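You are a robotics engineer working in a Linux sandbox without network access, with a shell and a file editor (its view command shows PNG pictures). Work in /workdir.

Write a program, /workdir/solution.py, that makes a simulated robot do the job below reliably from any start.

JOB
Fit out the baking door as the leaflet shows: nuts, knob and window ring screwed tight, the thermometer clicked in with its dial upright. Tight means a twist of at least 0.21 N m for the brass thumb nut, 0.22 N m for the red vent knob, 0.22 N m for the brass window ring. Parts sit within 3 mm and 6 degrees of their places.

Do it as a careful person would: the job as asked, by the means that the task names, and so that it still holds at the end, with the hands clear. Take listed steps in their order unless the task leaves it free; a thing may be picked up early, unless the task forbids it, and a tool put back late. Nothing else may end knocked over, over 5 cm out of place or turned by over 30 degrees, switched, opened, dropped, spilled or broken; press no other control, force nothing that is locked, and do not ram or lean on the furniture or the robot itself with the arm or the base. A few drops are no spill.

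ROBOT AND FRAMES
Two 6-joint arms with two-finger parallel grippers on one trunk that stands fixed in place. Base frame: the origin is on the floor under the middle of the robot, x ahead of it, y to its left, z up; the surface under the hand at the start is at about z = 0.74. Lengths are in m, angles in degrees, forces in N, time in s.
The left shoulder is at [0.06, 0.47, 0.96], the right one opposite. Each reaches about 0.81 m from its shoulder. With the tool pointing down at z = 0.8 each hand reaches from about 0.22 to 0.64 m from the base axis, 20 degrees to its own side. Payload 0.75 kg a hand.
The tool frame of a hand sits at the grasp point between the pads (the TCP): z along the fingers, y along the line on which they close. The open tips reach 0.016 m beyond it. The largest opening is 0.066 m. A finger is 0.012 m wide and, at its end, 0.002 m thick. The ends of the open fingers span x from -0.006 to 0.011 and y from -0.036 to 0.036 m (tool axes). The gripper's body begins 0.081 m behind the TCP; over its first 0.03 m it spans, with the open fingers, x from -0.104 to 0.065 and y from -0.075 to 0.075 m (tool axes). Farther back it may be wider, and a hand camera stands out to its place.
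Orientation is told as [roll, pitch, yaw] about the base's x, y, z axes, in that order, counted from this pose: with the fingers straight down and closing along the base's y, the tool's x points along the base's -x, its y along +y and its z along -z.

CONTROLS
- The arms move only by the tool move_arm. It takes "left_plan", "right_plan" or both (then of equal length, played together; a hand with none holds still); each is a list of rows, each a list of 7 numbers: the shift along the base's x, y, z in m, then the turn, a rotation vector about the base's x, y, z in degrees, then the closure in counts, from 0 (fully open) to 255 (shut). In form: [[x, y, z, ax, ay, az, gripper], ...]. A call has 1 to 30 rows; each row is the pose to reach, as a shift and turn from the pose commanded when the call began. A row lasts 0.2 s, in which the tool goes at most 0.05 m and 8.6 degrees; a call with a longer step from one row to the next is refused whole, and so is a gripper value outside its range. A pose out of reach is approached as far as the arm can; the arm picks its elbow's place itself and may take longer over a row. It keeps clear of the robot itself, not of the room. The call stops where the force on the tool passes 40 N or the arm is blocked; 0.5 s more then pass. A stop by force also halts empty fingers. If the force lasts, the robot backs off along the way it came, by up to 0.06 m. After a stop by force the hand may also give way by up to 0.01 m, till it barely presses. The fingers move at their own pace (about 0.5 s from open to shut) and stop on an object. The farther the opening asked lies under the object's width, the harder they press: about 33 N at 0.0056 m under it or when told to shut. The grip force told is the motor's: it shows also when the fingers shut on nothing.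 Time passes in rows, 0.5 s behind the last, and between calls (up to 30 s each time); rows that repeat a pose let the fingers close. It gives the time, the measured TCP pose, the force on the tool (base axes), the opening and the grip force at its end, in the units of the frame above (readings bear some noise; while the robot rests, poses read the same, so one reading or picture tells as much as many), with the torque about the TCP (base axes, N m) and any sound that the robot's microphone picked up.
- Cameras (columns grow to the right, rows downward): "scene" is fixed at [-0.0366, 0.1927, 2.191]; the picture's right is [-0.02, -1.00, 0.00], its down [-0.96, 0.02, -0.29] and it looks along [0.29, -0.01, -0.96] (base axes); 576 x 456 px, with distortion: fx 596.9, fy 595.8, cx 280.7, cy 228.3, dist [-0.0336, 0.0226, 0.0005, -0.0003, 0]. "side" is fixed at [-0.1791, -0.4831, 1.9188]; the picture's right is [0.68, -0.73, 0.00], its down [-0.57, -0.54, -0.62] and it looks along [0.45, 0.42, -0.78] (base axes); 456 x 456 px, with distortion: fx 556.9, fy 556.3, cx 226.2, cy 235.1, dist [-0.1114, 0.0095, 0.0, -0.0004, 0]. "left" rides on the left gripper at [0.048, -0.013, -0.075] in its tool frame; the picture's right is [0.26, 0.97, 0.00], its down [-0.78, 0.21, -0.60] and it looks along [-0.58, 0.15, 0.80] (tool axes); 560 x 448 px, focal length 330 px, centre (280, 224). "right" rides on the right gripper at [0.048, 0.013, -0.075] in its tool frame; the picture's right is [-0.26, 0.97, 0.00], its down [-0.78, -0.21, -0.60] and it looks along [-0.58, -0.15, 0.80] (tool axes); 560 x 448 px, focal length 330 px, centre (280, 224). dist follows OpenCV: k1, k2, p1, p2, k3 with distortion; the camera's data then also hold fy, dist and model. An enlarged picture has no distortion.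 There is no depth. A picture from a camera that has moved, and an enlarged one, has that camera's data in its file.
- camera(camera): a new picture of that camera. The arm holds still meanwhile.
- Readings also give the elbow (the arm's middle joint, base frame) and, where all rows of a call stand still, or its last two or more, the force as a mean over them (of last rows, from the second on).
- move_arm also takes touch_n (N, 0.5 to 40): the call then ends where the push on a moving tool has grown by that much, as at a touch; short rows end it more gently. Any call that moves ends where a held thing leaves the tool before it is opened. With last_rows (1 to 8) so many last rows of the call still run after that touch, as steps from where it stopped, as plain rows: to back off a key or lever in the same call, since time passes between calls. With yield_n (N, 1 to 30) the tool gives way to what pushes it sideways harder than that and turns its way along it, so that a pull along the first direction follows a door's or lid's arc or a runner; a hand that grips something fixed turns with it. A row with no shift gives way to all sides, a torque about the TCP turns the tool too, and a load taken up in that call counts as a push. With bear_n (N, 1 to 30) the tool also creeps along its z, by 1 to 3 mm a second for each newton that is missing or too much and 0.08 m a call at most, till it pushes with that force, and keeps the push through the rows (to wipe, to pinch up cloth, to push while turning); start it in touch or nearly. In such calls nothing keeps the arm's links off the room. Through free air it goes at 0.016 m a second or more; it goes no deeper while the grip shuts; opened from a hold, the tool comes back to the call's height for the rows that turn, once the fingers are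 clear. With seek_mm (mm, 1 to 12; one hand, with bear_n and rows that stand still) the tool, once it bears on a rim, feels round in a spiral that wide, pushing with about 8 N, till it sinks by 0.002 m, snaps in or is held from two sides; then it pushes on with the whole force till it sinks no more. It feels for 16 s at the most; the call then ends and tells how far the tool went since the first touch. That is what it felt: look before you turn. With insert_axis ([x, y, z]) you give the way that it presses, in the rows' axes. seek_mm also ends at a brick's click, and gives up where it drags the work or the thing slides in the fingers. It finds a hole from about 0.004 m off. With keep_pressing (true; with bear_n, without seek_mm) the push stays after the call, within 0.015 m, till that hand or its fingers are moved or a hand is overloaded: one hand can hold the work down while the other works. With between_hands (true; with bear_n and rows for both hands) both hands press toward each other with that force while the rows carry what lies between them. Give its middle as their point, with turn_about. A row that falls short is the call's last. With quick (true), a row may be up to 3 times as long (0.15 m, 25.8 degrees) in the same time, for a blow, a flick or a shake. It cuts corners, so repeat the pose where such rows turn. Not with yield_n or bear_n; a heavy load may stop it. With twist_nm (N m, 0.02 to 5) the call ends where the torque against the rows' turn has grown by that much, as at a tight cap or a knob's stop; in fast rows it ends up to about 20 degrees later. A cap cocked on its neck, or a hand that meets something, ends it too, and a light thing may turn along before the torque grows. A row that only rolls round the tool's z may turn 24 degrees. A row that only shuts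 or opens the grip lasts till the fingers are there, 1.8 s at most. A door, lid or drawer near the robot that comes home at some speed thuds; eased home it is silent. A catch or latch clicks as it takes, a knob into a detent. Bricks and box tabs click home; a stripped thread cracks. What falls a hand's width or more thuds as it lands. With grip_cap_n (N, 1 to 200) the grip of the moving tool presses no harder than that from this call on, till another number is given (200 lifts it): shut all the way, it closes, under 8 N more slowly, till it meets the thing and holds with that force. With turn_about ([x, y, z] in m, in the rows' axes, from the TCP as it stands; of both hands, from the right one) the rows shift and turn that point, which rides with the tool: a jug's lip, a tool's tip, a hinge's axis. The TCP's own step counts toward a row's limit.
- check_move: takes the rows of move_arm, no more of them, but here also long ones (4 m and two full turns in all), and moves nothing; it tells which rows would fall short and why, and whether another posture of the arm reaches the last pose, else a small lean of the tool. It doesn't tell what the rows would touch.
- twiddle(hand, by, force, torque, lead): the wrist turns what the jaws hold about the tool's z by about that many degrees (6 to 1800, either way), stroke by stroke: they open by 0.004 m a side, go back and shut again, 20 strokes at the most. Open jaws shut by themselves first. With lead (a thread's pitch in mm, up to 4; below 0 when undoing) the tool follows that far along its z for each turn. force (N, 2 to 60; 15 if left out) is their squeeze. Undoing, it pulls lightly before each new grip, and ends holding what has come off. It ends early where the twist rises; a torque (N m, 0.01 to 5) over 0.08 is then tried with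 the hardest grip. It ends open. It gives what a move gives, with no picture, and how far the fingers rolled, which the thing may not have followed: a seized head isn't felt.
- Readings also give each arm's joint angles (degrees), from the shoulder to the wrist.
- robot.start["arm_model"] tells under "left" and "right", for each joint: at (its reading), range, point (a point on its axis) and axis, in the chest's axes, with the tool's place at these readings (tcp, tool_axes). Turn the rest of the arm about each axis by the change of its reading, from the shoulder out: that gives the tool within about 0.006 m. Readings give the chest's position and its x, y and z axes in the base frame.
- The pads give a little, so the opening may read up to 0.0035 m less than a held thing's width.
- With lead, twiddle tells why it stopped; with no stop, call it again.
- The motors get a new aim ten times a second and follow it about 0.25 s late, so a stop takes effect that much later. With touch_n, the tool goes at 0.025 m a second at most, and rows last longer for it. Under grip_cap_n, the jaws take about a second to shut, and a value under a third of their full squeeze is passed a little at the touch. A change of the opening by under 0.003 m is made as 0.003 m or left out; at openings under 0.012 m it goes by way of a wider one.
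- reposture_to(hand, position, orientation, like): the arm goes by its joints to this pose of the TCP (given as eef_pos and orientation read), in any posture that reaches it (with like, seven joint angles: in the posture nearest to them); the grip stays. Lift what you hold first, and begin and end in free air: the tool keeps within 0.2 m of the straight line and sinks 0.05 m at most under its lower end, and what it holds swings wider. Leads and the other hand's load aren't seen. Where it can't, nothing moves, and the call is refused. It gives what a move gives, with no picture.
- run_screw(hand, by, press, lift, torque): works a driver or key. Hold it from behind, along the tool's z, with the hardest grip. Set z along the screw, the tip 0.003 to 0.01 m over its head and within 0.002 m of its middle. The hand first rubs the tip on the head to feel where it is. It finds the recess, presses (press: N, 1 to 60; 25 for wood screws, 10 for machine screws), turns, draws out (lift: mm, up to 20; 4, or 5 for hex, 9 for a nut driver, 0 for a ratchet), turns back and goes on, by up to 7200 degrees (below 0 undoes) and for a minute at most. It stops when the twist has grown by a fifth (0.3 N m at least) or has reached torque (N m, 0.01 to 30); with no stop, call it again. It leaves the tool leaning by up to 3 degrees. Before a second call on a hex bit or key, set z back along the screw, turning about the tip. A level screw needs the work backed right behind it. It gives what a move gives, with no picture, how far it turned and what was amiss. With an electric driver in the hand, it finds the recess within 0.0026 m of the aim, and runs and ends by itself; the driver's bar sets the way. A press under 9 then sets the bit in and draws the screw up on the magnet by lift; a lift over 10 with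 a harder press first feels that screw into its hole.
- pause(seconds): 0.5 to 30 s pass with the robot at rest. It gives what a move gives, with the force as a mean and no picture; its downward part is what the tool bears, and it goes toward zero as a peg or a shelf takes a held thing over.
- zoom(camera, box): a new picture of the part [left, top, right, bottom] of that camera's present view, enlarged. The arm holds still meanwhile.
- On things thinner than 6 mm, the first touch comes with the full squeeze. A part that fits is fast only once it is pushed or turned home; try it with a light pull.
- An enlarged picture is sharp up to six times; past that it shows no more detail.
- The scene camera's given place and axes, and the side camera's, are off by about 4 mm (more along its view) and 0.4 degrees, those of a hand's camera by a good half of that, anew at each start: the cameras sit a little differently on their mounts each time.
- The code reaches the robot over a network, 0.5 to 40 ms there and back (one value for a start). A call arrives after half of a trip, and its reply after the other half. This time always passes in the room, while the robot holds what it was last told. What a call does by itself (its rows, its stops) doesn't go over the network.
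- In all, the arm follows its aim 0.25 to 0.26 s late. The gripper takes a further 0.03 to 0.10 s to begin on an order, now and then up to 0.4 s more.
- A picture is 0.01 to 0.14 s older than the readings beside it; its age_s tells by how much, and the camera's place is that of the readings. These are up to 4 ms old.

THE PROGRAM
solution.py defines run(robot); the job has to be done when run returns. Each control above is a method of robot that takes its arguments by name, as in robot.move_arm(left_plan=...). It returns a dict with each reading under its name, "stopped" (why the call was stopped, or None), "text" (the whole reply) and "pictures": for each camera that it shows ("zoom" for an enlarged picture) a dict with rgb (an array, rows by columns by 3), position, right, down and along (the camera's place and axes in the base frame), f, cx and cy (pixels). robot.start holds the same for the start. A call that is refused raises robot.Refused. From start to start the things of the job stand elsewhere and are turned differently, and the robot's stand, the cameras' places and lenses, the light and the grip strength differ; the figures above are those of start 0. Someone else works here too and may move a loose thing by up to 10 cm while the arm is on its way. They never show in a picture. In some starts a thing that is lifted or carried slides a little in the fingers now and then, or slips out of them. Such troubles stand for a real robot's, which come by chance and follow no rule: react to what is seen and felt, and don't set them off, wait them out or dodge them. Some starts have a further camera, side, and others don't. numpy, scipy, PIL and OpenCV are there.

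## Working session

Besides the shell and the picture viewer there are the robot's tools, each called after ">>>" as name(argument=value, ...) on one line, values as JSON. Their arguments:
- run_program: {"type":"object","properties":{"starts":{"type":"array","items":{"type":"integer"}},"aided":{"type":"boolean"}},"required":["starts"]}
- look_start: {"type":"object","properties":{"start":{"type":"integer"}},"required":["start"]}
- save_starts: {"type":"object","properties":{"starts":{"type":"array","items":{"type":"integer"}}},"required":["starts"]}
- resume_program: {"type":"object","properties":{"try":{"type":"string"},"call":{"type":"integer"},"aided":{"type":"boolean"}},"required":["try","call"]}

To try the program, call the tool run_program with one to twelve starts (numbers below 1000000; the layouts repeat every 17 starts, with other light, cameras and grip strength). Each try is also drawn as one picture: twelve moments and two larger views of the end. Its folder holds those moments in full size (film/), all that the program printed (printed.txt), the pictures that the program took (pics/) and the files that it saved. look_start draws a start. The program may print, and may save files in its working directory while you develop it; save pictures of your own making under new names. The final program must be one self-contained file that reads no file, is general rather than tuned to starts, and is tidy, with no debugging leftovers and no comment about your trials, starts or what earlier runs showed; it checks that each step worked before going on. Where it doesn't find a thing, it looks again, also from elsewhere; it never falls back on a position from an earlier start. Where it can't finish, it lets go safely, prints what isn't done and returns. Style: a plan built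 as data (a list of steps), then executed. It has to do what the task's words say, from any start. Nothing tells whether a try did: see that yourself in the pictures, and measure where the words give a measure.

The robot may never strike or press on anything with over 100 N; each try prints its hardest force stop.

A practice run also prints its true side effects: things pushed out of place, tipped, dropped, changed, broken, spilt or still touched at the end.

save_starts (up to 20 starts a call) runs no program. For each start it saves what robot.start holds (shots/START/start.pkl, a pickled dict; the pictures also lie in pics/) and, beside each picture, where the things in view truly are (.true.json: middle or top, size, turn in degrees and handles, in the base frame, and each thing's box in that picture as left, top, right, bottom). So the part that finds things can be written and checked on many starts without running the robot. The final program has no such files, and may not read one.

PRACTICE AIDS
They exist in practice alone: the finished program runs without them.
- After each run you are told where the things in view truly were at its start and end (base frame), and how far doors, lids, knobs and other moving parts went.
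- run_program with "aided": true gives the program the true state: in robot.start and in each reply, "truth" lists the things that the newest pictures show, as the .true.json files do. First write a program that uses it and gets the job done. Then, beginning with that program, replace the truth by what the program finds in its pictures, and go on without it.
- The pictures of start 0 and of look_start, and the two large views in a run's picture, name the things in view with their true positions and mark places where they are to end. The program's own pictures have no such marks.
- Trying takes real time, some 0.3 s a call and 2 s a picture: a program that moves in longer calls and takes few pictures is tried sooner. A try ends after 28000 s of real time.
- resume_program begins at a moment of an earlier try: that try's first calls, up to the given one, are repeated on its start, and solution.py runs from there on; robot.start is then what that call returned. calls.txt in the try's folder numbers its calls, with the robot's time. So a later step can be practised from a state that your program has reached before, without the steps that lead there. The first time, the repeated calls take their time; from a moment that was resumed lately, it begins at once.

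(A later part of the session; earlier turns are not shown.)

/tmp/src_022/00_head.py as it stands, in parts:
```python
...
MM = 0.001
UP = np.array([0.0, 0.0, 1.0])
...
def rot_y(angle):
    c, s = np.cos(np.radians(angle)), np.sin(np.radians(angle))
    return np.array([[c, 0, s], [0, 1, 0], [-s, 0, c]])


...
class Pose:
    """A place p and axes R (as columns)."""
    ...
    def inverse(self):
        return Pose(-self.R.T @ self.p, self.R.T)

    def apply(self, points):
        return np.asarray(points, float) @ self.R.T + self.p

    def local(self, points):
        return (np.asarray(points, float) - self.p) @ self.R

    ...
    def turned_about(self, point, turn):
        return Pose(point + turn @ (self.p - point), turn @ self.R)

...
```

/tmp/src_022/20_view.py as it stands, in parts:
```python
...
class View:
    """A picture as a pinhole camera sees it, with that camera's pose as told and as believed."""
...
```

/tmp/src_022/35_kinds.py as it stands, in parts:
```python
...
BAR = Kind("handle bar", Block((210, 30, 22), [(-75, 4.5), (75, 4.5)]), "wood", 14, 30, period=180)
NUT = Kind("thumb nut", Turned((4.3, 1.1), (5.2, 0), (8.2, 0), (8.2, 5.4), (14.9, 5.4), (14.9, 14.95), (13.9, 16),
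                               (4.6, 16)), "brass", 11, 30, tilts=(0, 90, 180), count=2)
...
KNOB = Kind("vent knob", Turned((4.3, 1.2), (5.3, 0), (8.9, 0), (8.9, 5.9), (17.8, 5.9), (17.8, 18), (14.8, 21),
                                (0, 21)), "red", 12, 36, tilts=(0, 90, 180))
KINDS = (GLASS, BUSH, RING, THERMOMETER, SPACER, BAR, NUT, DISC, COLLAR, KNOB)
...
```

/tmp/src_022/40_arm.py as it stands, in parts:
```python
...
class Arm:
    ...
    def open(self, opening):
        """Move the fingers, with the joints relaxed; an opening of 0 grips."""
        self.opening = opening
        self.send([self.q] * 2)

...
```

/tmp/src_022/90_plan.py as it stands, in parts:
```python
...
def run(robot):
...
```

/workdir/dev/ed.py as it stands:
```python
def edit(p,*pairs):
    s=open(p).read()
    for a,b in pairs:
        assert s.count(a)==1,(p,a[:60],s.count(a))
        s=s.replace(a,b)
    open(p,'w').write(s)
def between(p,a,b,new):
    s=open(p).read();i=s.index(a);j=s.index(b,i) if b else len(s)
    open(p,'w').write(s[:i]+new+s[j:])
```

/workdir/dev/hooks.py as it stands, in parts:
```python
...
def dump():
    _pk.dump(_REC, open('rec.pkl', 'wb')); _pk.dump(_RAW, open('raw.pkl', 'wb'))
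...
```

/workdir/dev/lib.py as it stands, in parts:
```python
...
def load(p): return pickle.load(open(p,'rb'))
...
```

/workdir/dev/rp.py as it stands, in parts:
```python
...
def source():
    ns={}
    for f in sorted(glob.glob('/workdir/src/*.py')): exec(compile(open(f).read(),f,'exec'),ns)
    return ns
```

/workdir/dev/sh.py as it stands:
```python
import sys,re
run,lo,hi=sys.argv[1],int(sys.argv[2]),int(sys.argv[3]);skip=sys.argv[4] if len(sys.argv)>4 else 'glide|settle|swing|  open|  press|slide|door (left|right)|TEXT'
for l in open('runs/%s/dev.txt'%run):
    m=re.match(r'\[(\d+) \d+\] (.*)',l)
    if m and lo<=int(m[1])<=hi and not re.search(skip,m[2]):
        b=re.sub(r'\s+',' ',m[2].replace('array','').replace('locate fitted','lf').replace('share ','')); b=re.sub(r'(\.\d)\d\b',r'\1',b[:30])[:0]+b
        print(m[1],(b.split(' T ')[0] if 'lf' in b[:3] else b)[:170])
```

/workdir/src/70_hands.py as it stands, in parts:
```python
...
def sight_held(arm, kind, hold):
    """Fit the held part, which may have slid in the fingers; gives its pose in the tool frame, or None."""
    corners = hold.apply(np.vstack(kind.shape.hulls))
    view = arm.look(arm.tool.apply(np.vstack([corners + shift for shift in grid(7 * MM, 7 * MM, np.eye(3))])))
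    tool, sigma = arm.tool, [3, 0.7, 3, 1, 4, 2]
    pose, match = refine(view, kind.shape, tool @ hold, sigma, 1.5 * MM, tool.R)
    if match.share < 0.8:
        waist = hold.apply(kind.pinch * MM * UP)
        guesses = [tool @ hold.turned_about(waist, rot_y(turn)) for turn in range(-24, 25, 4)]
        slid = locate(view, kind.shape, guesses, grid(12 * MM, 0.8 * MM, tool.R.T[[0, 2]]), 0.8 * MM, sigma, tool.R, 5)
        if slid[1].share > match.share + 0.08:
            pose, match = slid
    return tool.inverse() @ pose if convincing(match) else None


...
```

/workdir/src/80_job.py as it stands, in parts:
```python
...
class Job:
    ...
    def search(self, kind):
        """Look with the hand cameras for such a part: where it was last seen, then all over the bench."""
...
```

View /tmp/m.png

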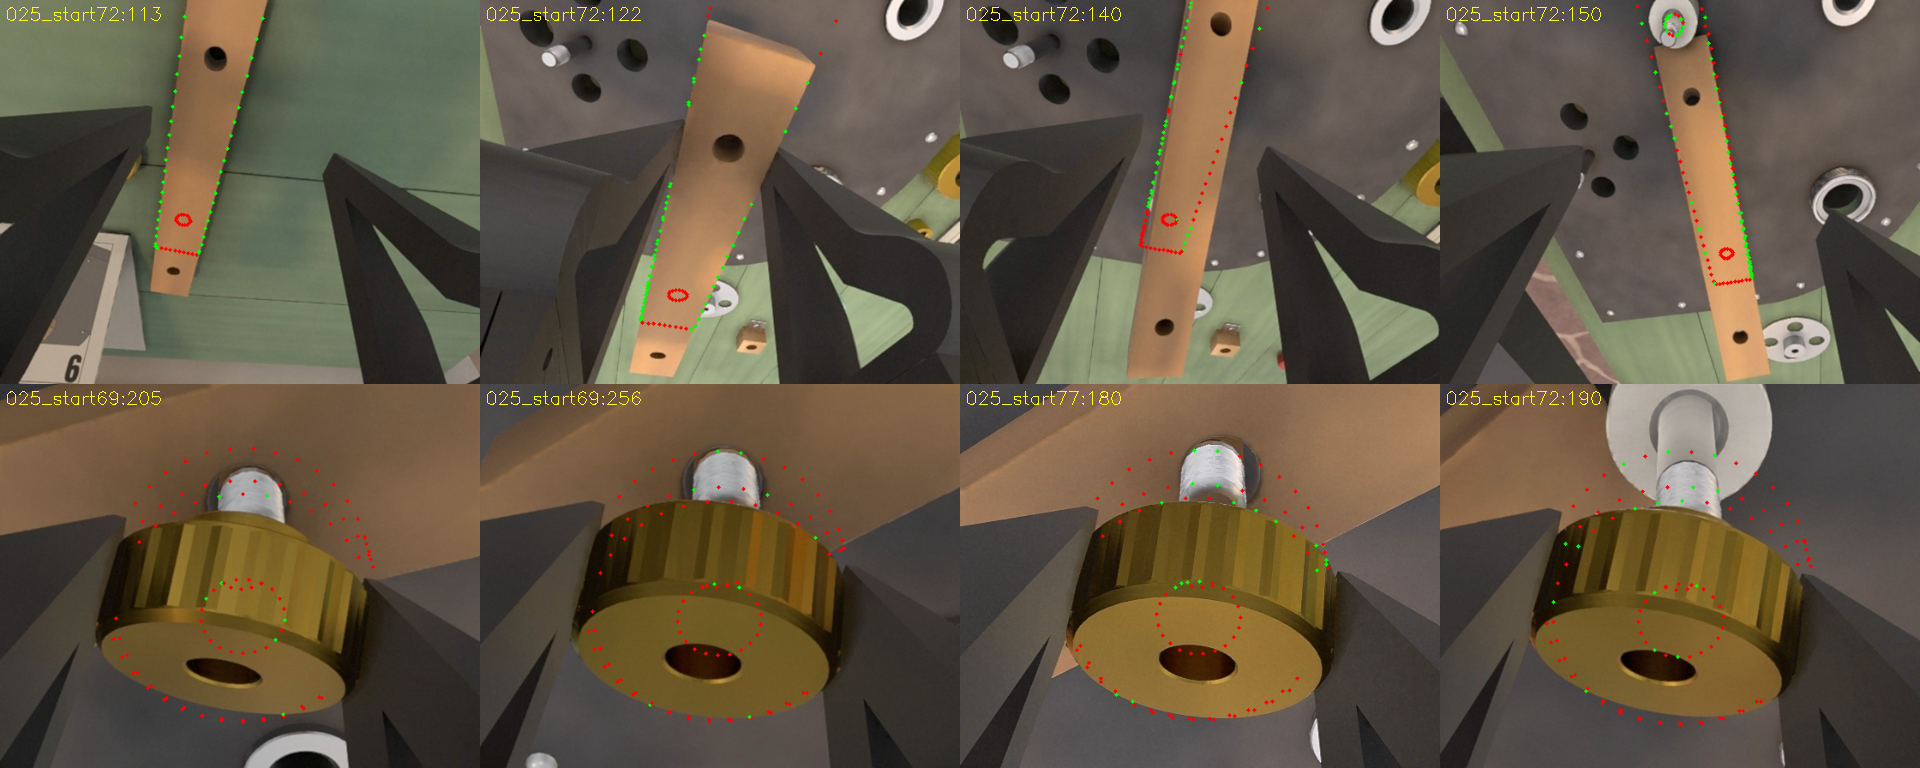

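```bash
cd /workdir; for k in fitted sight_held sight_seated; do echo $k; grep -h -E " $k handle bar" runs/01[6-9]*/dev.txt runs/02*/dev.txt | sed -E 's/.*(refine|locate) [a-z_]+ handle bar share ([0-9.]+) n ([0-9]+).*/\1:\2\/\3/' | tr '\n' ' '; echo; done; sed -n 100,250p src/60_room.py
```

```text
fitted
locate:1.00/74 locate:1.00/91 locate:1.00/72 locate:1.00/75 locate:1.00/94 locate:0.63/42 locate:0.33/22 locate:0.41/39 locate:1.00/94 locate:1.00/94 locate:0.99/92 locate:0.99/95 locate:1.00/94 locate:1.00/69 locate:1.00/94 locate:1.00/66 
sight_held
refine:1.00/64 refine:0.99/86 refine:0.97/66 refine:0.97/61 refine:1.00/65 refine:0.99/69 refine:0.98/64 refine:1.00/69 refine:0.68/43 locate:0.98/64 refine:0.98/83 refine:1.00/84 refine:1.00/87 refine:0.97/61 refine:1.00/86 refine:0.94/80 refine:0.93/57 refine:0.95/59 refine:0.98/62 refine:0.62/40 locate:1.00/65 refine:0.98/63 refine:0.47/32 locate:0.96/65 refine:0.66/57 locate:0.69/60 refine:0.92/57 refine:0.93/79 refine:0.93/79 refine:0.96/82 refine:1.00/87 refine:0.98/63 refine:1.00/88 refine:0.98/63 
sight_seated
locate:0.90/62 locate:0.97/92 locate:0.97/91 locate:0.88/61 locate:0.95/89 locate:0.97/91 locate:0.93/64 locate:0.88/63 locate:0.92/61 locate:0.95/89 locate:0.90/62 locate:0.88/63 locate:0.96/91 locate:0.96/91 locate:0.96/71 locate:0.96/67 locate:0.93/64 locate:0.96/67 locate:0.89/63 locate:0.93/87 locate:0.38/37 locate:0.21/33 locate:0.17/23 locate:0.47/60 locate:0.94/65 locate:0.90/84 locate:0.85/131 locate:0.83/110 locate:0.94/119 locate:0.99/91 locate:0.88/136 locate:0.83/109 locate:0.92/117 locate:0.96/89 locate:0.95/89 locate:0.95/89 locate:0.94/91 locate:0.86/56 
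            return 15 * MM if self.kind is THERMOMETER else self.kind.shape.height
        return self.kind.width * MM

    @property
    def opening(self):
        return min(self.width + 14 * MM, FULL_OPENING) - NARROWER * self.narrow


NO_LOAD = np.zeros((0, 3))
HAND_CORNERS = np.vstack(Hand.jaws(FULL_OPENING) + Hand.BODY)


def aloft(tool, load=NO_LOAD):
    """The tool's pose straight above this one at which hand and load clear everything on the door."""
    lowest = tool.apply(np.vstack([HAND_CORNERS, load]))[:, 2].min()
    return tool.raised(max(CARRY_HEIGHT - lowest, 0.02))


def within_reach(arm, tool, reach=0.585):
    """The pose, drawn toward the shoulder if the arm would be nearly stretched there."""
    wrist = tool.p - Chain.HAND * tool.R[:, 2] - arm.shoulder
    beyond = norm(wrist[:2]) - np.sqrt(reach ** 2 - wrist[2] ** 2)
    return tool.shifted(-max(beyond, 0) * unit(wrist * [1, 1, 0]))


def strain(arm, room, grasp, pose, lifted=True):
    """How awkward it is for the arm to hold a part at this pose so; infinite if it cannot."""
    tool = grasp.tool(pose)
    if tool.R[2, 2] > -0.48 or (leeway := arm.chain.leeway(tool)) < 0:
        return np.inf
    q, lean = arm.chain.joints(tool), angle_between(tool.R[:, 2], -UP)
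    if lifted:
        above = aloft(tool, tool.local(pose.apply(np.vstack(grasp.kind.shape.hulls))))
        drawn = within_reach(arm, above)
        if arm.chain.leeway(drawn) < -2 or norm(drawn.p - above.p) > 0.025:
            return np.inf
        if np.abs(arm.chain.joints(drawn) - q).max() > 120:  # a joint would pass its end on the way up
            return np.inf
    stretch = 0.7 * max(58 - q[2], 0) + 2 * max(46 - q[2], 0) + 2 * max(q[1] - 60, 0) + 1.2 * max(24 - q[4], 0)
    posture = 0.02 * np.abs(q[[3, 5]]).sum() + max(6 - leeway, 0) + 0.4 * np.clip(-grasp.lean, 0, 40)
    surroundings = room.crowding(tool, grasp.opening) + 25 * room.mishaps_near(tool)
    return surroundings + 0.2 * lean + 0.004 * lean ** 2 + stretch + posture


class Router:
    """Chooses the arm and the grasp with which to carry a part, by way of a resting place if need be."""
    RESTS = MM * np.array([(x, side * y, 0) for side in (1, -1)
                           for x, y in ((-110, 120), (-65, 120), (25, 130), (-110, 250), (20, 250))] + [(35, 0, 0)])

    def __init__(self, arms, room, kind):
        self.arms, self.room, self.kind, self.known = arms, room, kind, {}
        leans = [*range(-152, 153, 8), 36, 44]
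        self.styles = [(lean, 0) for lean in leans] + [(90, 90), (90, -90)] * (not kind.period)

    def yaws(self, pose):
        """The yaws from which a part at this pose may be taken, each with a penalty."""
        if pose.tipped:
            level = round(heading(pose.R[2]))
            return [((level + side + aslant) % 360, abs(aslant))
                    for side in (0, 180) for aslant in (0, -20, 20, -35, 35)]
        if self.kind is DISC:
            return [(yaw, 0) for yaw in range(0, 360, 15) if 30 <= yaw % 90 <= 60]  # not above its holes
        return [(yaw, 0) for yaw in range(0, 360, 180 if self.kind is BAR else 15)]

    def holds(self, arm, pose, style):
        """The strain and yaw of each grasp that is possible at this pose."""
        if (arm, pose, style) not in self.known:
            blind = self.kind is THERMOMETER and -50 < style[0] < -10  # the dial hides how the stem points
            strains = [(penalty + 25 * blind + strain(arm, self.room, Grasp(self.kind, yaw, *style), pose), yaw)
                       for yaw, penalty in self.yaws(pose)]
            self.known[arm, pose, style] = [item for item in strains if item[0] < np.inf]
        return self.known[arm, pose, style]

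    def leg(self, source, target):
        """The least strain, with its arm, its grasp and the target turned to suit."""
        best = (np.inf,)
        for arm in self.arms:
            for style in self.styles:
                if all(abs(pose.tilt - abs(style[0])) < 62 for pose in (source, target)):
                    pairs = [(a + b, start, end) for a, start in self.holds(arm, source, style)
                             for b, end in self.holds(arm, target, style)
                             if (end - start) % (self.kind.period or 1) == 0]
                    if pairs and min(pairs)[0] < best[0]:
                        cost, start, end = min(pairs)
                        best = (cost, arm, Grasp(self.kind, start, *style), target @ Pose(R=rot_z(end - start)))
        return best

    def rests(self, source, door):
        """Free places on the door and beside it, with the part upright or lying."""
        attitudes = []
        if self.kind is not THERMOMETER and source.tilt < 120:
            attitudes += [(yaw, 0) for yaw in ((0, 45, 90, 135) if self.kind is BAR else [0])]
        if self.kind is THERMOMETER or source.tilt > 10:
            attitudes += [(yaw, 90) for yaw in range(0, 360, 45)]
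        for place in door.apply(self.RESTS):
            place[2] = DOOR.level(door, place)
            for yaw, tilt in attitudes:
                rest = self.kind.resting(place, door.yaw + yaw, tilt)
                corners = rest.apply(np.vstack(self.kind.shape.hulls))
                points = np.vstack([place + share * (corners - place) for share in np.linspace(0, 1, 7)])
                points[:, 2] = place[2]
                flat = all(DOOR.level(door, corner) == place[2] for corner in corners)
                if flat and self.room.intrusion(points, 3) < MM:
                    yield rest

    def route(self, source, seat, door):
        """The strain of the way to a seat on the door; its first leg's arm, grasp and target; whether that ends it."""
        seat = door @ seat
        cost, *leg = self.leg(source, seat)
        best = (cost, *leg, True)
        if cost > 45:
            for rest in self.rests(source, door):
                onward = self.leg(rest, seat)[0] + 30
                if onward < best[0]:
                    cost, *leg = self.leg(source, rest)
                    best = min(best, (cost + onward, *leg, False), key=lambda way: way[0])
        return best


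def turning_grasp(arms, room, kind, seat):
    """The arm and the grasp that turn a seated part best, and by how much they can turn it clockwise."""
    best = (np.inf,)
    for arm in arms:
        for lean in (0, 12, 18, 24, 30, 36, 42, -12, -20, -28):
            grasps = [Grasp(kind, yaw, lean, deep=True) for yaw in range(0, 360, 5)]
            strains = [strain(arm, room, grasp, seat, lifted=False) for grasp in grasps]
            joints = [arm.chain.joints(grasp.tool(seat)) for grasp in grasps]
            for first, grasp in enumerate(grasps):
                if strains[first] == np.inf or strain(arm, room, grasp, seat) == np.inf:
                    continue
                run = [strains[first]]
                for k in range(1, 23 if lean else 61):
                    run.append(strains[first - k])
                    if run[-1] == np.inf or np.abs(joints[first - k] - joints[first - k + 1]).max() > 15:
                        break
                    cost = 0.6 * sum(run) / len(run) + 0.4 * max(run) + 300 / k
                    if cost < best[0]:
                        best = (cost, arm, grasp, 5 * k)
    if best[0] == np.inf or best[3] < 15:
        raise Trouble(f"no hand can turn the {kind.name}")
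    return best[1:]


def pressing_grasp(arms, room, kind, poses):
    """The arm and the most upright grasp with which the hand can follow a part down through these poses."""
    ways = [(arm, Grasp(kind, yaw, lean)) for arm in arms for lean in (0, 6, 12, 18, 24, 30, 36, -10, -20)
            for yaw in range(0, 360, 10)]
    costs = [max(strain(arm, room, grasp, pose) for pose in poses) + 0.6 * abs(grasp.lean) for arm, grasp in ways]
    if min(costs) == np.inf:
        raise Trouble(f"no hand can press on the {kind.name}")
    return ways[np.argmin(costs)]
```

```bash
cd /workdir; python3 dev/sh.py 025_start72 240 329 'slide|door (left|right)|  press' | cut -c1-230; echo; python3 dev/sh.py 025_start78 268 312 'slide|door (left|right)|  press' | cut -c1-230; grep -n "TEXT" runs/025_start78/dev.txt | cut -c1-400 | head
```

```text
240  swing l 1 q [ 21. -7. 137. 5. 66. 16.] miss [ 1.46 1.86 -0.84 -0.16 -0.03 0.02]
241  glide l z 812.8 miss [ 1.75 -0.85 -0.86 -0.07 -0.13 0.12] w 66.0
242 lf thumb nut 0.89 n 114 sc 0.24 d [ 0.74 -1.35 0.72 -0.01 0.01 -0. ] tilt 0.0
243  glide l z 778.5 miss [ 0.88 -1.25 -1.23 0.12 0.16 0.03] w 43.9
245  settle [ 0.72 0.2 -0.43] [-0.06 0.06 0.39] q [ 21. 13. 141. 7. 42. 12.]
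248  open 0 w 28.9 33.3 went [-0.29 0.4 -0.2 -0. 0. -0.2 ]
248 put [-15. -75. 90.] yaw 45 tilt 0
249  glide l z 886.7 miss [ 1.01 -0.94 0.73 -0.04 -0.43 -0. ] w 28.9
250  swing l 1 q [-47. 44. 56. -18. 80. -91.] miss [-1.85 -2.27 -3.16 0.01 0.43 -0. ]
251 refine sight_held thumb nut 0.76 n 74 sc 0.40 d [-0.59 -0.57 0.05 0.23 -0.38 -0.06] tilt 0.8 T [(([-15., 75., 105.]), -60.0, 0), (([-13., -73., 136.]), -171.0, 1)]
251 locate sight_held thumb nut 0.96 n 93 sc 0.35 d [-0.61 -0.65 0.11 0.02 -0.31 -0.13] tilt 0.7 T [(([-15., 75., 105.]), -60.0, 0), (([-13., -73., 136.]), -171.0, 1)]
251 INJECT thumb nut lean -16 [3.78 0.46 1.09]
253  glide l z 868.5 miss [ -6.9 -2.36 -15.6 1.54 0.99 -0.7 ] w 28.6
254  glide l z 868.5 miss [ -7.13 -2.24 -15.54 1.12 1.26 -0.67] w 28.6
255  glide l z 868.5 miss [ -7.33 -2.04 -15.52 0.98 1.12 -0.52] w 28.6
256  glide l z 868.5 miss [ -8.21 -2.04 -15.24 1.32 1.33 -0.62] w 28.6
257  glide l z 868.5 miss [ -7.91 -2.25 -15.23 1.27 1.13 -1.07] w 28.6
258  glide l z 868.5 miss [ -7.91 -2.25 -15.22 1.32 1.19 -0.7 ] w 28.6
259  glide l z 868.5 miss [ -8.71 -1.84 -15.13 1.25 1.26 -0.7 ] w 28.6
259  settle [ -9.26 -1.3 -15.13] [ 1.25 1.26 -0.7 ] q [-46. 45. 56. -19. 78. -90.]
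264 lowered 31.1 miss [ -9.91 -1.44 -31.08] [ 2.44 2.53 -1.76]
266  glide l z 879.5 miss [-4.86 -2.75 -3.5 0.32 0.71 -0.49] w 28.6
267 refine sight_held thumb nut 0.07 n 7 sc 0.59 d [-0.27 -0.28 -0.05 0.19 -0.18 0.01] tilt 0.9 T [(([-15., 75., 105.]), -60.0, 0), (([ -6., -70., 132.]), 179.0, 19)]
267 locate sight_held thumb nut 0.80 n 70 sc 0.65 d [ 1.22 0.56 2.77 -13.32 13.57 -0.35] tilt 18.8 T [(([-15., 75., 105.]), -60.0, 0), (([ -6., -70., 132.]), 179.0, 19)]
267 INJECT thumb nut lean -16 [ 3.66 -0.11 1.07]
269  glide l z 868.2 miss [ -5.64 0.18 -17.97 1.51 1.22 -0.31] w 28.2
270  glide l z 868.2 miss [ -3.46 -0.72 -15.56 1.11 1.07 -0.51] w 28.6
271  glide l z 868.2 miss [ -4.46 -0.83 -14.86 1.1 1.06 -0.21] w 28.2
272  glide l z 868.2 miss [ -4.76 -0.54 -14.75 0.89 0.99 -0.22] w 28.2
273  glide l z 868.2 miss [ -5.76 -0.34 -13.96 1.17 1.14 -0.31] w 28.6
274  glide l z 868.2 miss [ -5.96 -0.54 -13.87 1.24 1.22 -0.6 ] w 28.6
275  glide l z 868.2 miss [ -5.96 -0.54 -13.86 1.16 1.13 -0.01] w 28.2
275  settle [ -6.38 -0.11 -13.88] [ 1.16 1.13 -0.01] q [ -54. 46. 53. 1. 81. -101.]
280 lowered 30.5 miss [ -7.47 -0.75 -30.46] [ 2.4 2.45 -0.48]
282  glide l z 879.2 miss [-1.97 -0.46 -4.17 0.69 0.34 -0.06] w 28.2
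283 refine sight_held thumb nut 0.06 n 5 sc 0.61 d [ 0.42 0.36 0.13 -0.21 0.23 -0.01] tilt 0.9 T [(([-15., 75., 105.]), -60.0, 0), (([-10., -72., 133.]), 179.0, 17)]
283 locate sight_held thumb nut 0.46 n 33 sc 0.57 d [ 1.13 1. 3.58 -11.13 11.31 -0.37] tilt 16.1 T [(([-15., 75., 105.]), -60.0, 0), (([-10., -72., 133.]), 179.0, 17)]
285  glide l z 864.7 miss [ 0.68 3.03 -17.65 1.37 1.07 0.13] w 28.2
286  glide l z 864.7 miss [ -0.11 3.62 -17.76 1.5 1.06 0.46] w 28.2
287  glide l z 864.7 miss [ -0.9 4.21 -17.36 1.57 1.14 0.18] w 28.2
288  glide l z 864.7 miss [ -0.9 4.03 -17.28 1.7 1.27 0.35] w 28.2
289  glide l z 864.7 miss [ -0.9 3.84 -17.38 1.83 1.27 0.49] w 28.6
290  glide l z 864.7 miss [ -1. 3.92 -17.37 1.63 1.21 0.22] w 28.2
291  glide l z 864.7 miss [ -1.1 3.82 -17.27 1.56 1.13 0.39] w 28.6
291  settle [ -1.46 4.31 -17.28] [1.56 1.13 0.39] q [ -60. 50. 47. 16. 87. -109.]
296 lowered 34.5 miss [ -1.6 3.74 -34.53] [3.03 2.25 0.63]
298  glide l z 875.7 miss [-1.13 2.26 -7.41 1.19 0.45 0.12] w 28.2
299 refine sight_held thumb nut 0.46 n 33 sc 0.66 d [-0.11 -0.18 0.26 -0.22 0.28 -0.04] tilt 1.4 T [(([-15., 75., 105.]), -60.0, 0), (([-13., -77., 133.]), -180.0, 2)]
299 locate sight_held thumb nut 0.46 n 33 sc 0.66 d [-0.07 -0.12 0.23 -0.14 0.21 -0.04] tilt 1.4 T [(([-15., 75., 105.]), -60.0, 0), (([-13., -77., 133.]), -180.0, 2)]
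301  glide l z 864.4 miss [ -0.75 3.95 -17.59 1.44 1.09 0.19] w 28.6
302  glide l z 864.4 miss [ -0.85 3.88 -17.51 1.64 1.3 0.3 ] w 28.6
303  glide l z 864.4 miss [ -0.95 3.95 -17.59 1.58 1.09 0.33] w 28.6
304  glide l z 864.4 miss [ -0.85 3.76 -17.5 1.64 1.16 0.26] w 28.6
305  glide l z 864.4 miss [ -0.85 3.76 -17.5 1.64 1.16 0.26] w 28.6
306  glide l z 864.4 miss [ -1.05 3.67 -17.5 1.64 1.16 0.36] w 28.6
307  glide l z 864.4 miss [ -1.15 3.76 -17.5 1.64 1.16 0.26] w 28.6
307  settle [ -1.51 4.27 -17.52] [1.64 1.16 0.26] q [ -61. 50. 47. 16. 87. -110.]
312 lowered 34.4 miss [ -1.78 3.68 -34.38] [3.1 2.42 0.25]
314  glide l z 875.4 miss [-2.5 0.21 -8.17 1.05 0.53 0.16] w 28.6
314 TROUBLE the thumb nut does not go in ['fit', 'fetch', 'put']
314 ===== fit right thumb nut 1 real 1854
314 put [-158.58 469.92 0.72] yaw -0 tilt 0
317  swing l 3 q [ 40. -29. 156. -20. 41. 51.] miss [-0.17 -2.08 1.22 -0.14 -0.07 -0.12]
319 ===== fit right thumb nut 2 real 1908
319 put [-158.58 469.92 0.72] yaw -0 tilt 0
320  glide l z 883.7 miss [ 2.21 0.41 2.99 -0.04 -0.77 -0.32] w 28.6
322  swing l 3 q [ 39. -29. 156. -19. 41. 49.] miss [ 2.36 0.77 3.71 0.18 -0.82 -0.43]
324 put [-158.58 469.92 0.72] yaw -0 tilt 0
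325  glide l z 884.2 miss [ 0.87 1.9 2.81 0.16 -0.27 -0.14] w 28.6
327  swing l 3 q [ 39. -30. 156. -20. 41. 50.] miss [ 1.61 1.07 0.68 -0.05 -0.15 -0.2 ]
329 Traceback (most recent call last):

269 lowered 9.0 miss [-4.14 2.83 -8.99] [ 1.43 1.34 -0.03]
271 refine sight_held thumb nut 0.18 n 17 sc 0.55 d [ 0.23 -0.17 0.22 1.09 1.14 0. ] tilt 0.3 T [(([ -9., 71., 107.]), -148.0, 25), (([205., 22., 8.]), -48.0, 0)]
271 locate sight_held thumb nut 0.89 n 70 sc 0.61 d [-0.93 0.59 1.99 18.56 19.33 0.45] tilt 25.0 T [(([ -9., 71., 107.]), -148.0, 25), (([205., 22., 8.]), -48.0, 0)]
271 PERCHED True thumb nut seen [ 3.28 -1.77 11.28] tilt 25.0 target [-15. 75. 90.] T [(([ -9., 71., 107.]), -148.0, 25), (([205., 22., 8.]), -48.0, 0)]
273  glide l z 882.1 miss [-0.63 0.84 0.64 0.21 0.15 0.01] w 28.2
274 refine sight_held thumb nut 0.87 n 69 sc 0.37 d [-0.32 0.08 0.41 0.08 0.29 0.3 ] tilt 26.7 T [(([-12., 72., 125.]), -148.0, 27), (([205., 22., 8.]), -48.0, 0)]
274 INJECT thumb nut lean 0 [ 2.91 0.92 -0.03]
276  glide l z 869.7 miss [ 0.48 0.73 -0.16 -0.02 -0.11 -0.15] w 28.2
278  glide l z 869.7 miss [-0.24 0.39 0.14 -0.23 -0.19 -0.01] w 28.2
280  settle [-0.34 0.13 -0.94] [0.27 0.28 0.13] q [-48. 16. 112. 2. 24. -6.]
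284 lowered 9.3 miss [-1.6 1.89 -9.35] [0.76 0.77 0.39]
286 refine sight_held thumb nut 0.11 n 9 sc 0.60 d [ 0.08 -0.11 -0.29 0.5 0.47 -0. ] tilt 0.5 T [(([-12., 72., 108.]), -150.0, 15), (([205., 22., 8.]), -48.0, 0)]
286 locate sight_held thumb nut 0.65 n 55 sc 0.50 d [ 0.01 -0.62 1.56 12.18 11.05 -0.27] tilt 15.3 T [(([-12., 72., 108.]), -150.0, 15), (([205., 22., 8.]), -48.0, 0)]
286 PERCHED True thumb nut seen [ 1.84 -2.07 11. ] tilt 15.3 target [-15. 75. 90.] T [(([-12., 72., 108.]), -150.0, 15), (([205., 22., 8.]), -48.0, 0)]
288  glide l z 880.7 miss [-0.08 0.31 -0.1 0.13 -0.02 0.13] w 28.2
289 refine sight_held thumb nut 0.79 n 67 sc 0.40 d [-0.62 0.27 0.39 0.06 0.02 -0.03] tilt 16.4 T [(([-14., 73., 126.]), -150.0, 17), (([205., 22., 8.]), -48.0, 0)]
289 locate sight_held thumb nut 0.81 n 69 sc 0.40 d [-1.43 0.89 0.99 0.29 0.23 -0.04] tilt 16.7 T [(([-14., 73., 126.]), -150.0, 17), (([205., 22., 8.]), -48.0, 0)]
291  glide l z 866.1 miss [ 1.79 -1.51 1.96 -0.44 -0.62 -0.74] w 28.2
293 TROUBLE the left arm fell short ['fit', 'fetch', 'put', 'settle', 'shift', 'follow']
293 ===== fit left thumb nut 1 real 1704
293 put [ 77.56 320.93 0.66] yaw -0 tilt 0
294  glide l z 884.5 miss [-1.74 -0.11 0.28 -0.38 0.23 0.12] w 28.2
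296  swing l 1 q [ -13. 4. 135. -110. 1. 109.] miss [ 4.96 1.95 5.57 0.22 -2.55 0.84]
298  TEXT move_arm stopped in row 15 (left hand): the force on the tool passed its limit at 51 N (the readings are from after the stop); the commanded pose is now the measure
299 lowered -6.5 miss [-1.69 0.59 6.5 ] [ 0.17 0.39 -0.58]
300  open 42 w 40.9 0.1 went [-1.29 -5.67 -0.06 -0.79 0.12 0.67]
301  glide l z 810.3 miss [-2.89 0.5 1.01 0.4 -0.01 -0.67] w 42.2
303  open 66 w 66.0 0.1 went [-1.63 2.71 4.93 -0.67 -0.17 -0. ]
304  glide r z 1055.0 miss [-0.37 0.77 -1.13 0.19 0.05 -0.07] w 66.0
306  glide l z 881.9 miss [-0.3 -0.9 -0.35 -0.03 0.16 0.14] w 66.0
308  swing l 1 q [80. -0. 97. -4. 83. 3.] miss [-0.13 -0.25 1.77 0.24 -0.01 0.21]
273:[298 484]   TEXT move_arm stopped in row 15 (left hand): the force on the tool passed its limit at 51 N (the readings are from after the stop); the commanded pose is now the measured one |  | ['stopped in row 15 (left hand): the force on the tool passed its limit at 51 N (the readings are from after the stop); the commanded pose is now the measured one']
```

```bash
cd /workdir; sed -n 1,70p src/60_room.py; cat src/10_chain.py | sed -n 1,70p; grep -n "convincing" src/*.py
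```

```text
# ---------------------------------------------------------------------------------- room to move

CARRY_HEIGHT = TABLE + 0.125
NARROWER = 5 * MM


def skin(hull, spacing):
    """Points all over the faces of an eight-cornered hull."""
    counts = [int(2 + max(norm(hull[a] - hull[b]), norm(hull[c] - hull[d])) / spacing)
              for a, b, c, d in ((0, 1, 4, 5), (0, 3, 4, 7), (0, 4, 2, 6))]
    cells = np.stack(np.meshgrid(*[np.linspace(0, 1, n) for n in counts]), -1).reshape(-1, 3)
    u, v, w = cells[((cells == 0) | (cells == 1)).any(1)].T[..., None]
    near, far = ((1 - v) * ((1 - u) * a + u * b) + v * ((1 - u) * d + u * c) for a, b, c, d in (hull[:4], hull[4:]))
    return (1 - w) * near + w * far


class Room:
    """The heights of everything on the bench, as they are and widened by growing margins.

    It also knows the poses of the hands at which something has gone wrong.
    """
    CELL, CORNER, CELLS = 2 * MM, np.array([-0.2, -0.9]), (600, 900)
    MARGINS = (0, 3, 7, 14, 22)
    CRAMPED = 80
    FINGER = skin(Hand.FINGER, 6 * MM)
    CARRIAGE = skin(Hand.CARRIAGE, 12 * MM)
    BODY = np.vstack([skin(hull, 14 * MM) for hull in Hand.BODY])

    def __init__(self, hulls, mishaps):
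        heights = np.full(self.CELLS, TABLE, np.float32)
        for hull in sorted(hulls, key=lambda hull: hull[:, 2].max()):
            cv2.fillConvexPoly(heights, cv2.convexHull(self.cells(hull)[:, ::-1].astype(np.int32)), hull[:, 2].max())
        self.heights = [cv2.dilate(heights, cv2.getStructuringElement(cv2.MORPH_ELLIPSE, (k, k)))
                        for k in 2 * (np.array(self.MARGINS) // 2) + 1]
        self.mishaps = mishaps

    def cells(self, points):
        return np.round((points[:, :2] - self.CORNER) / self.CELL).astype(int)

    def intrusion(self, points, level):
        at = np.clip(self.cells(points), 0, np.array(self.CELLS) - 1)
        return float((self.heights[level][at[:, 0], at[:, 1]] - points[:, 2]).max())

    def crowding(self, tool, opening):
        """0 if the hand has ample room here, more as it nears something; infinite if it touches, opened less too."""
        for level, cost in ((3, 0), (2, 6), (1, 25), (0, self.CRAMPED)):
            if level in (3, 0):
                width = opening - NARROWER * (level == 0)
                fingers = tool.apply(np.vstack(Hand.both(self.FINGER, width)))
                body = tool.apply(np.vstack(Hand.both(self.CARRIAGE, width) + [self.BODY]))
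            if (self.intrusion(fingers, level) <= 1.5 * MM * (level == 0)
                    and self.intrusion(body, level + 1) < (1 - 5 * level) * MM):
                return cost
        return np.inf

    def mishaps_near(self, tool):
        return sum(norm(other.p - tool.p) < 0.08 and np.trace(other.R.T @ tool.R) > 2.75 for other in self.mishaps)

    def lets_pass(self, arm, stations, load):
        """Whether the hand and the points of its load stay well clear on a swing through the stations."""
        points = np.vstack(Hand.both(self.FINGER, arm.width) + [self.BODY, load])
        for a, b in zip([arm.q] + stations, stations):
            for share in np.linspace(0, 1, int(3 + np.abs(b - a).max() / 3))[1:-1]:
                if self.intrusion(arm.chain.tool(a + share * (b - a)).apply(points), 3) > -8 * MM:
                    return False
        return True




# ---------------------------------------------------------------------------------- the arms' geometry

JOINT_LOW = np.array([-150, -70, 33, -148, 8, -166])
JOINT_HIGH = np.array([150, 69.3, 160, 148, 116, 166])


def levers(q):
    """How far the upper arm, the forearm and the hand stand out from upright, from -1 to 1."""
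    upper, fore, pitch, roll = np.radians([q[1] + 11.3, q[1] + q[2], q[4], q[3]])
    return np.sin(upper), np.sin(fore), np.sin(pitch) * np.cos(fore) + np.cos(pitch) * np.cos(roll) * np.sin(fore)


class Chain:
    """An arm's kinematics, as read or, with errors, as it truly stands.

    The errors are: six joint offsets, the base's shift and tilt, two link lengths (mm) and the
    sag of shoulder, elbow and wrist.
    """
    SIGMA = np.array([2, 2, 2, 4, 4, 4, 8, 8, 8, 0.5, 0.5, 1.5, 1.5, 0.5, 0.5, 0.5])
    HAND = 0.1997

    def __init__(self, shoulder, errors=np.zeros(len(SIGMA))):
        self.shoulder, self.offsets, self.sags = shoulder, errors[:6], errors[13:16]
        self.base = Pose(shoulder).nudged(np.r_[errors[6:11], 0])
        self.upper = np.array([0.06, 0, 0.3 + errors[11] * MM])
        self.fore = 0.3 + errors[12] * MM

    def slack(self, q):
        """True minus read joint angles."""
        upper, fore, hand = levers(q)
        shoulder, elbow, wrist = self.sags * [1.2 * upper + 0.7 * fore - 1.4, fore - 0.8, hand]
        return self.offsets + [0, shoulder, elbow, 0, wrist, 0]

    def links(self, q):
        """The elbow, the wrist and the tool's pose at these joint readings."""
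        q = q + self.slack(q)
        R = self.base.R @ rot_z(q[0]) @ rot_y(q[1])
        elbow = self.base.p + R @ self.upper
        R = R @ rot_y(q[2])
        wrist = elbow + self.fore * R[:, 2]
        R = R @ rot_z(q[3]) @ rot_y(q[4]) @ rot_z(q[5])
        return elbow, wrist, Pose(wrist + self.HAND * R[:, 2], R)

    def tool(self, q):
        return self.links(q)[2]

    def joints(self, tool):
        """The joint readings at which the tool has this pose, or None beyond the arm's length."""
        wrist = self.base.local(tool.p - self.HAND * tool.R[:, 2])
        upper, crank = norm(self.upper), np.arctan2(self.upper[0], self.upper[2])
        cosine = (wrist @ wrist - upper ** 2 - self.fore ** 2) / (2 * upper * self.fore)
        if abs(cosine) > 1:
            return None
        bend = np.arccos(cosine)
        pitch = (np.arctan2(norm(wrist[:2]), wrist[2])
                 - np.arctan2(self.fore * np.sin(bend), upper + self.fore * cosine))
        q = np.array([heading(wrist), np.degrees(pitch - crank), np.degrees(bend + crank), 0, 0, 0])
        M = (self.base.R @ rot_z(q[0]) @ rot_y(q[1] + q[2])).T @ tool.R
        q[3:] = np.degrees([np.arctan2(M[1, 2], M[0, 2]), np.arccos(np.clip(M[2, 2], -1, 1)),
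                            np.arctan2(M[2, 1], -M[2, 0])])
        return wrap(q - self.slack(q - self.offsets))

    def leeway(self, tool):
        """By how many degrees the nearest joint stays off its limit; below 0 if out of reach."""
        q = self.joints(tool)
        if q is None:
            return -99.0
        return float(min((q - JOINT_LOW).min(), (JOINT_HIGH - q).min(), JOINT_HIGH[1] - q[1] - self.slack(q)[1]))
src/70_hands.py:74:def convincing(match):
src/70_hands.py:104:    if not convincing(match) or pose.tipped and match.share < GOOD_FIT:
src/70_hands.py:122:    return tool.inverse() @ pose if convincing(match) else None
src/80_job.py:177:        if not convincing(match):
```

```bash
cd /workdir; sed -n 1,30p src/00_head.py; python3 - <<'E'
import sys; sys.path.insert(0,'dev')
from ed import edit
edit('/workdir/src/70_hands.py',
('''def convincing(match):
    return match.share > 0.45 and match.count > 25
''','''def convincing(match, kind):
    """Whether a fit can be trusted; the bar's long edges alone would fit it anywhere along its length."""
    return match.share > (0.74 if kind is BAR else 0.45) and match.count > 25
'''),
('if not convincing(match) or pose.tipped','if not convincing(match, kind) or pose.tipped'),
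('return tool.inverse() @ pose if convincing(match) else None','return tool.inverse() @ pose if convincing(match, kind) else None'),
('''        waist = hold.apply(kind.pinch * MM * UP)
        guesses = [tool @ hold.turned_about(waist, rot_y(turn)) for turn in range(-24, 25, 4)]
''','''        waist, most = hold.apply(kind.pinch * MM * UP), 48 if kind in (NUT, KNOB) else 24
        guesses = [tool @ hold.turned_about(waist, rot_y(turn)) for turn in range(-most, most + 1, 4)]
'''))
edit('/workdir/src/80_job.py',('if not convincing(match):','if not convincing(match, fitting.kind):'))
E
cat > dev/held.py <<'E'
import sys,glob,pickle,re,time,numpy as np,cv2
sys.path.insert(0,'/workdir/dev')
from rp import source
from multiprocessing import Pool
ns=source();globals().update(ns)
def mount(s):
    R=np.array([[.26*s,.97,0],[-.78,.21*s,-.6],[-.58,.15*s,.8]]).T
    return Pose(np.array([.048,-.013*s,-.075]),Rotation.from_matrix(R).as_matrix())
def one(run):
    out=[];L=open(run+'/dev.txt').read().split('\n');done=set()
    for r in pickle.load(open(run+'/rec.pkl','rb')):
        if r.get('how')!='sight_held' or r['n'] in done or r['tag'] not in('thumb nut','vent knob'):continue
        done.add(r['n']);kind=[k for k in KINDS if k.name==r['tag']][0]
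        rgb=cv2.imdecode(np.frombuffer(r['png'],np.uint8),1)
        v=View(dict(rgb=rgb,f=r['f'],cx=r['c'][0]+.5,cy=r['c'][1]+.5,position=r['p'],right=r['R'][:,0],down=r['R'][:,1],along=r['R'][:,2]))
        v.free=np.unpackbits(r['free'])[:v.free.size].reshape(v.free.shape)
        g=Pose(r['gp'],r['gR']);waist=g.apply(kind.pinch*MM*UP)
        tool=min((v.pose@mount(s).inverse() for s in(1,-1)),key=lambda t:abs(t.local(waist)[1]))
        class A: pass
        a=A();a.tool=tool;a.look=lambda p:v
        shares=[];cv=ns['convincing']
        ns['convincing']=lambda m,k:(shares.append(m.share),cv(m,k))[1]
        t=time.time();h=ns['sight_held'](a,kind,tool.inverse()@g);t=time.time()-t
        ns['convincing']=cv
        line=[l for l in L if l.startswith('[%d '%r['n']) and 'sight_held' in l][-1]
        T=re.findall(r'array\(\[([^\]]*)\]\), [-\d.]+, (\d+)',line)
        T=max(((float(p.split(',')[2]),int(x)) for p,x in T),default=(0,-1)) if len(T)<2 else [int(x) for p,x in T]
        per=any(l.startswith('[%d '%r['n']) and 'PERCHED' in l for l in L)
        out.append((run[5:],r['n'],r['tag'],per,round(shares[-1],2),None if h is None else round((tool@h).tilt,1),T,round(t,1)))
    return out
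if __name__=='__main__':
    runs=sorted(sum((glob.glob(a) for a in sys.argv[1:]),[]))
    with Pool(4) as p: res=sum(p.map(one,runs),[])
    pickle.dump(res,open('/tmp/held.pkl','wb'))
    bad=0
    for x in res:
        T=x[6] if isinstance(x[6],list) else [x[6][1]]
        ok=x[5] is not None and min(abs(x[5]-t) for t in T)<3
        if not ok or x[4]<.6 or x[5]>26: print('ok ' if ok else 'BAD',x)
    print(len(res),'max time',max(x[-1] for x in res))
E
nproc; time python3 dev/held.py 'runs/025_*'
```

```text
"""Fit out the baking door as its leaflet shows.

Places are kept in the base frame as it is pinned to the door: the fixed camera finds the door and
the loose parts, each arm is then calibrated against the door through its hand camera, and every
grasp and every fit is aimed and checked by matching the parts' outlines to that camera's pictures.
Lengths are in metres, angles in degrees.
"""
from copy import copy
from dataclasses import dataclass, replace

import cv2
import numpy as np
from scipy.optimize import least_squares, linear_sum_assignment
from scipy.spatial.transform import Rotation

MM = 0.001
UP = np.array([0.0, 0.0, 1.0])


class Trouble(Exception):
    """A step did not come out as it should; it may be tried again."""


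# ---------------------------------------------------------------------------------- geometry

def rot_x(angle):
    c, s = np.cos(np.radians(angle)), np.sin(np.radians(angle))
    return np.array([[1, 0, 0], [0, c, -s], [0, s, c]])


2
BAD ('025_start4028', 320, 'vent knob', True, 0.42, None, (84.0, 0), 0.8)
BAD ('025_start58', 281, 'vent knob', False, 0.35, None, (105.0, 15), 0.6)
BAD ('025_start58', 300, 'vent knob', True, 0.34, None, (88.0, 5), 0.8)
ok  ('025_start58', 343, 'vent knob', False, 0.61, 89.5, (69.0, 90), 1.0)
ok  ('025_start58', 378, 'vent knob', True, 0.55, 0.8, (84.0, 0), 0.8)
ok  ('025_start69', 205, 'thumb nut', True, 0.88, 37.7, [0, 38], 0.8)
ok  ('025_start69', 256, 'thumb nut', True, 0.85, 27.8, [28, 54], 0.8)
BAD ('025_start70', 248, 'vent knob', True, 0.41, None, (84.0, 0), 0.8)
ok  ('025_start72', 190, 'thumb nut', True, 0.59, 32.3, [33, 0], 0.8)
ok  ('025_start72', 283, 'thumb nut', False, 0.5, 16.2, [0, 17], 0.9)
ok  ('025_start72', 299, 'thumb nut', False, 0.46, 1.5, [0, 2], 0.8)
ok  ('025_start77', 180, 'thumb nut', True, 0.84, 28.0, [0, 28], 0.7)
BAD ('025_start77', 253, 'thumb nut', True, 0.3, None, [0, 51], 1.0)
ok  ('025_start77', 304, 'vent knob', False, 0.58, 5.3, (105.0, 6), 0.6)
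ok  ('025_start78', 274, 'thumb nut', False, 0.86, 26.7, [27, 0], 0.0)
BAD ('025_start78', 420, 'vent knob', False, 0.38, None, (105.0, 1), 0.8)
BAD ('025_start80', 160, 'thumb nut', True, 0.26, None, [12, 0], 0.9)
BAD ('025_start80', 235, 'thumb nut', False, 0.27, None, [0, 0], 0.8)
BAD ('025_start82', 185, 'thumb nut', False, 0.33, None, [0, 13], 0.8)
ok  ('025_start82', 319, 'vent knob', True, 0.58, 0.9, (84.0, 0), 0.6)
BAD ('025_start83', 251, 'thumb nut', False, 0.3, None, [28, 0], 0.9)
BAD ('025_start83', 264, 'thumb nut', True, 0.35, None, [29, 0], 0.9)
ok  ('025_start83', 425, 'vent knob', True, 0.49, 1.9, (84.0, 0), 0.3)
BAD ('025_start96', 172, 'thumb nut', True, 0.21, None, [0, 0], 0.8)
BAD ('025_start96', 217, 'thumb nut', True, 0.37, None, [0, 0], 0.4)
129 max time 1.0
real	0m19.400s
user	0m36.153s
sys	0m0.693s
```

```bash
cd /workdir; python3 - <<'E'
import sys; sys.path.insert(0,'dev')
from ed import edit
edit('dev/held.py',
("tool=min((v.pose@mount(s).inverse() for s in(1,-1)),key=lambda t:abs(t.local(waist)[1]))",
 "tk=[l for l in L if '] take ' in l and int(l[1:].split()[0])<=r['n']][-1];tool=v.pose@mount(1 if ' left ' in tk else -1).inverse()"),
("round(t,1)))","round(t,1),re.search(r'share (\\S+)',line)[1]))"),
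("max(x[-1] for x in res)","max(x[-2] for x in res)"),("Pool(4)","Pool(2)"))
E
time python3 dev/held.py 'runs/025_*' 'runs/024_*' 'runs/020_*' 'runs/019_*' 'runs/017_*'
```

```text
ok  ('017_start83', 806, 'thumb nut', False, 0.58, 0.2, [0, 180], 0.4, '0.57')
ok  ('019_start89', 678, 'vent knob', False, 0.92, 89.5, (71.0, 89), 0.0, '0.93')
ok  ('019_start89', 703, 'vent knob', False, 0.78, 89.8, (67.0, 90), 0.5, '0.81')
ok  ('019_start91', 544, 'vent knob', False, 0.82, 90.1, (70.0, 89), 0.0, '0.84')
ok  ('019_start91', 569, 'vent knob', False, 0.71, 89.8, (69.0, 90), 0.5, '0.72')
ok  ('019_start96', 289, 'thumb nut', False, 0.76, 91.3, [0, 92], 0.5, '0.71')
ok  ('019_start96', 434, 'vent knob', False, 0.85, 89.6, (39.0, 89), 0.5, '0.87')
ok  ('020_start85', 93, 'thumb nut', False, 0.88, 89.5, [0, 89], 0.0, '0.86')
ok  ('020_start85', 114, 'thumb nut', False, 0.81, 177.3, [0, 180], 0.5, '0.81')
ok  ('020_start85', 150, 'thumb nut', False, 0.82, 90.6, [0, 90], 0.0, '0.83')
ok  ('020_start85', 170, 'thumb nut', False, 0.57, 1.6, [0, 1], 0.4, '0.80')
ok  ('020_start90', 60, 'vent knob', False, 0.77, 88.2, (33.0, 89), 0.4, '0.82')
ok  ('020_start90', 83, 'vent knob', False, 0.87, 90.0, (38.0, 90), 0.0, '0.88')
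ok  ('020_start90', 138, 'thumb nut', False, 0.89, 89.6, [89, 0], 0.0, '0.91')
ok  ('020_start90', 164, 'thumb nut', False, 0.6, 89.7, [91, 0], 0.4, '0.55')
ok  ('024_start4028', 423, 'thumb nut', False, 0.85, 90.3, [90, 180], 0.0, '0.83')
ok  ('024_start4028', 447, 'thumb nut', False, 0.7, 89.7, [90, 180], 0.4, '0.70')
ok  ('025_start58', 300, 'vent knob', True, 0.46, 4.7, (88.0, 5), 0.3, '0.43')
ok  ('025_start58', 343, 'vent knob', False, 0.8, 89.2, (69.0, 90), 0.5, '0.79')
ok  ('025_start58', 378, 'vent knob', True, 0.55, 0.8, (84.0, 0), 0.4, '0.62')
ok  ('025_start69', 205, 'thumb nut', True, 0.88, 37.7, [0, 38], 0.4, '0.18')
ok  ('025_start69', 256, 'thumb nut', True, 0.85, 27.8, [28, 54], 0.4, '0.28')
BAD ('025_start70', 248, 'vent knob', True, 0.41, None, (84.0, 0), 0.4, '0.41')
ok  ('025_start72', 190, 'thumb nut', True, 0.59, 32.3, [33, 0], 0.4, '0.22')
ok  ('025_start72', 283, 'thumb nut', False, 0.5, 16.2, [0, 17], 0.4, '0.46')
ok  ('025_start72', 299, 'thumb nut', False, 0.46, 1.5, [0, 2], 0.4, '0.46')
ok  ('025_start77', 180, 'thumb nut', True, 0.84, 28.0, [0, 28], 0.4, '0.27')
ok  ('025_start77', 304, 'vent knob', False, 0.58, 5.3, (105.0, 6), 0.4, '0.62')
ok  ('025_start78', 274, 'thumb nut', False, 0.86, 26.7, [27, 0], 0.0, '0.87')
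BAD ('025_start78', 420, 'vent knob', False, 0.38, None, (105.0, 1), 0.4, '0.51')
ok  ('025_start82', 319, 'vent knob', True, 0.58, 0.9, (84.0, 0), 0.4, '0.66')
ok  ('025_start83', 251, 'thumb nut', False, 0.76, 28.3, [28, 0], 0.3, '0.43')
ok  ('025_start83', 264, 'thumb nut', True, 0.72, 29.3, [29, 0], 0.3, '0.56')
416 max time 0.5
real	0m40.327s
user	1m15.348s
sys	0m1.183s
```

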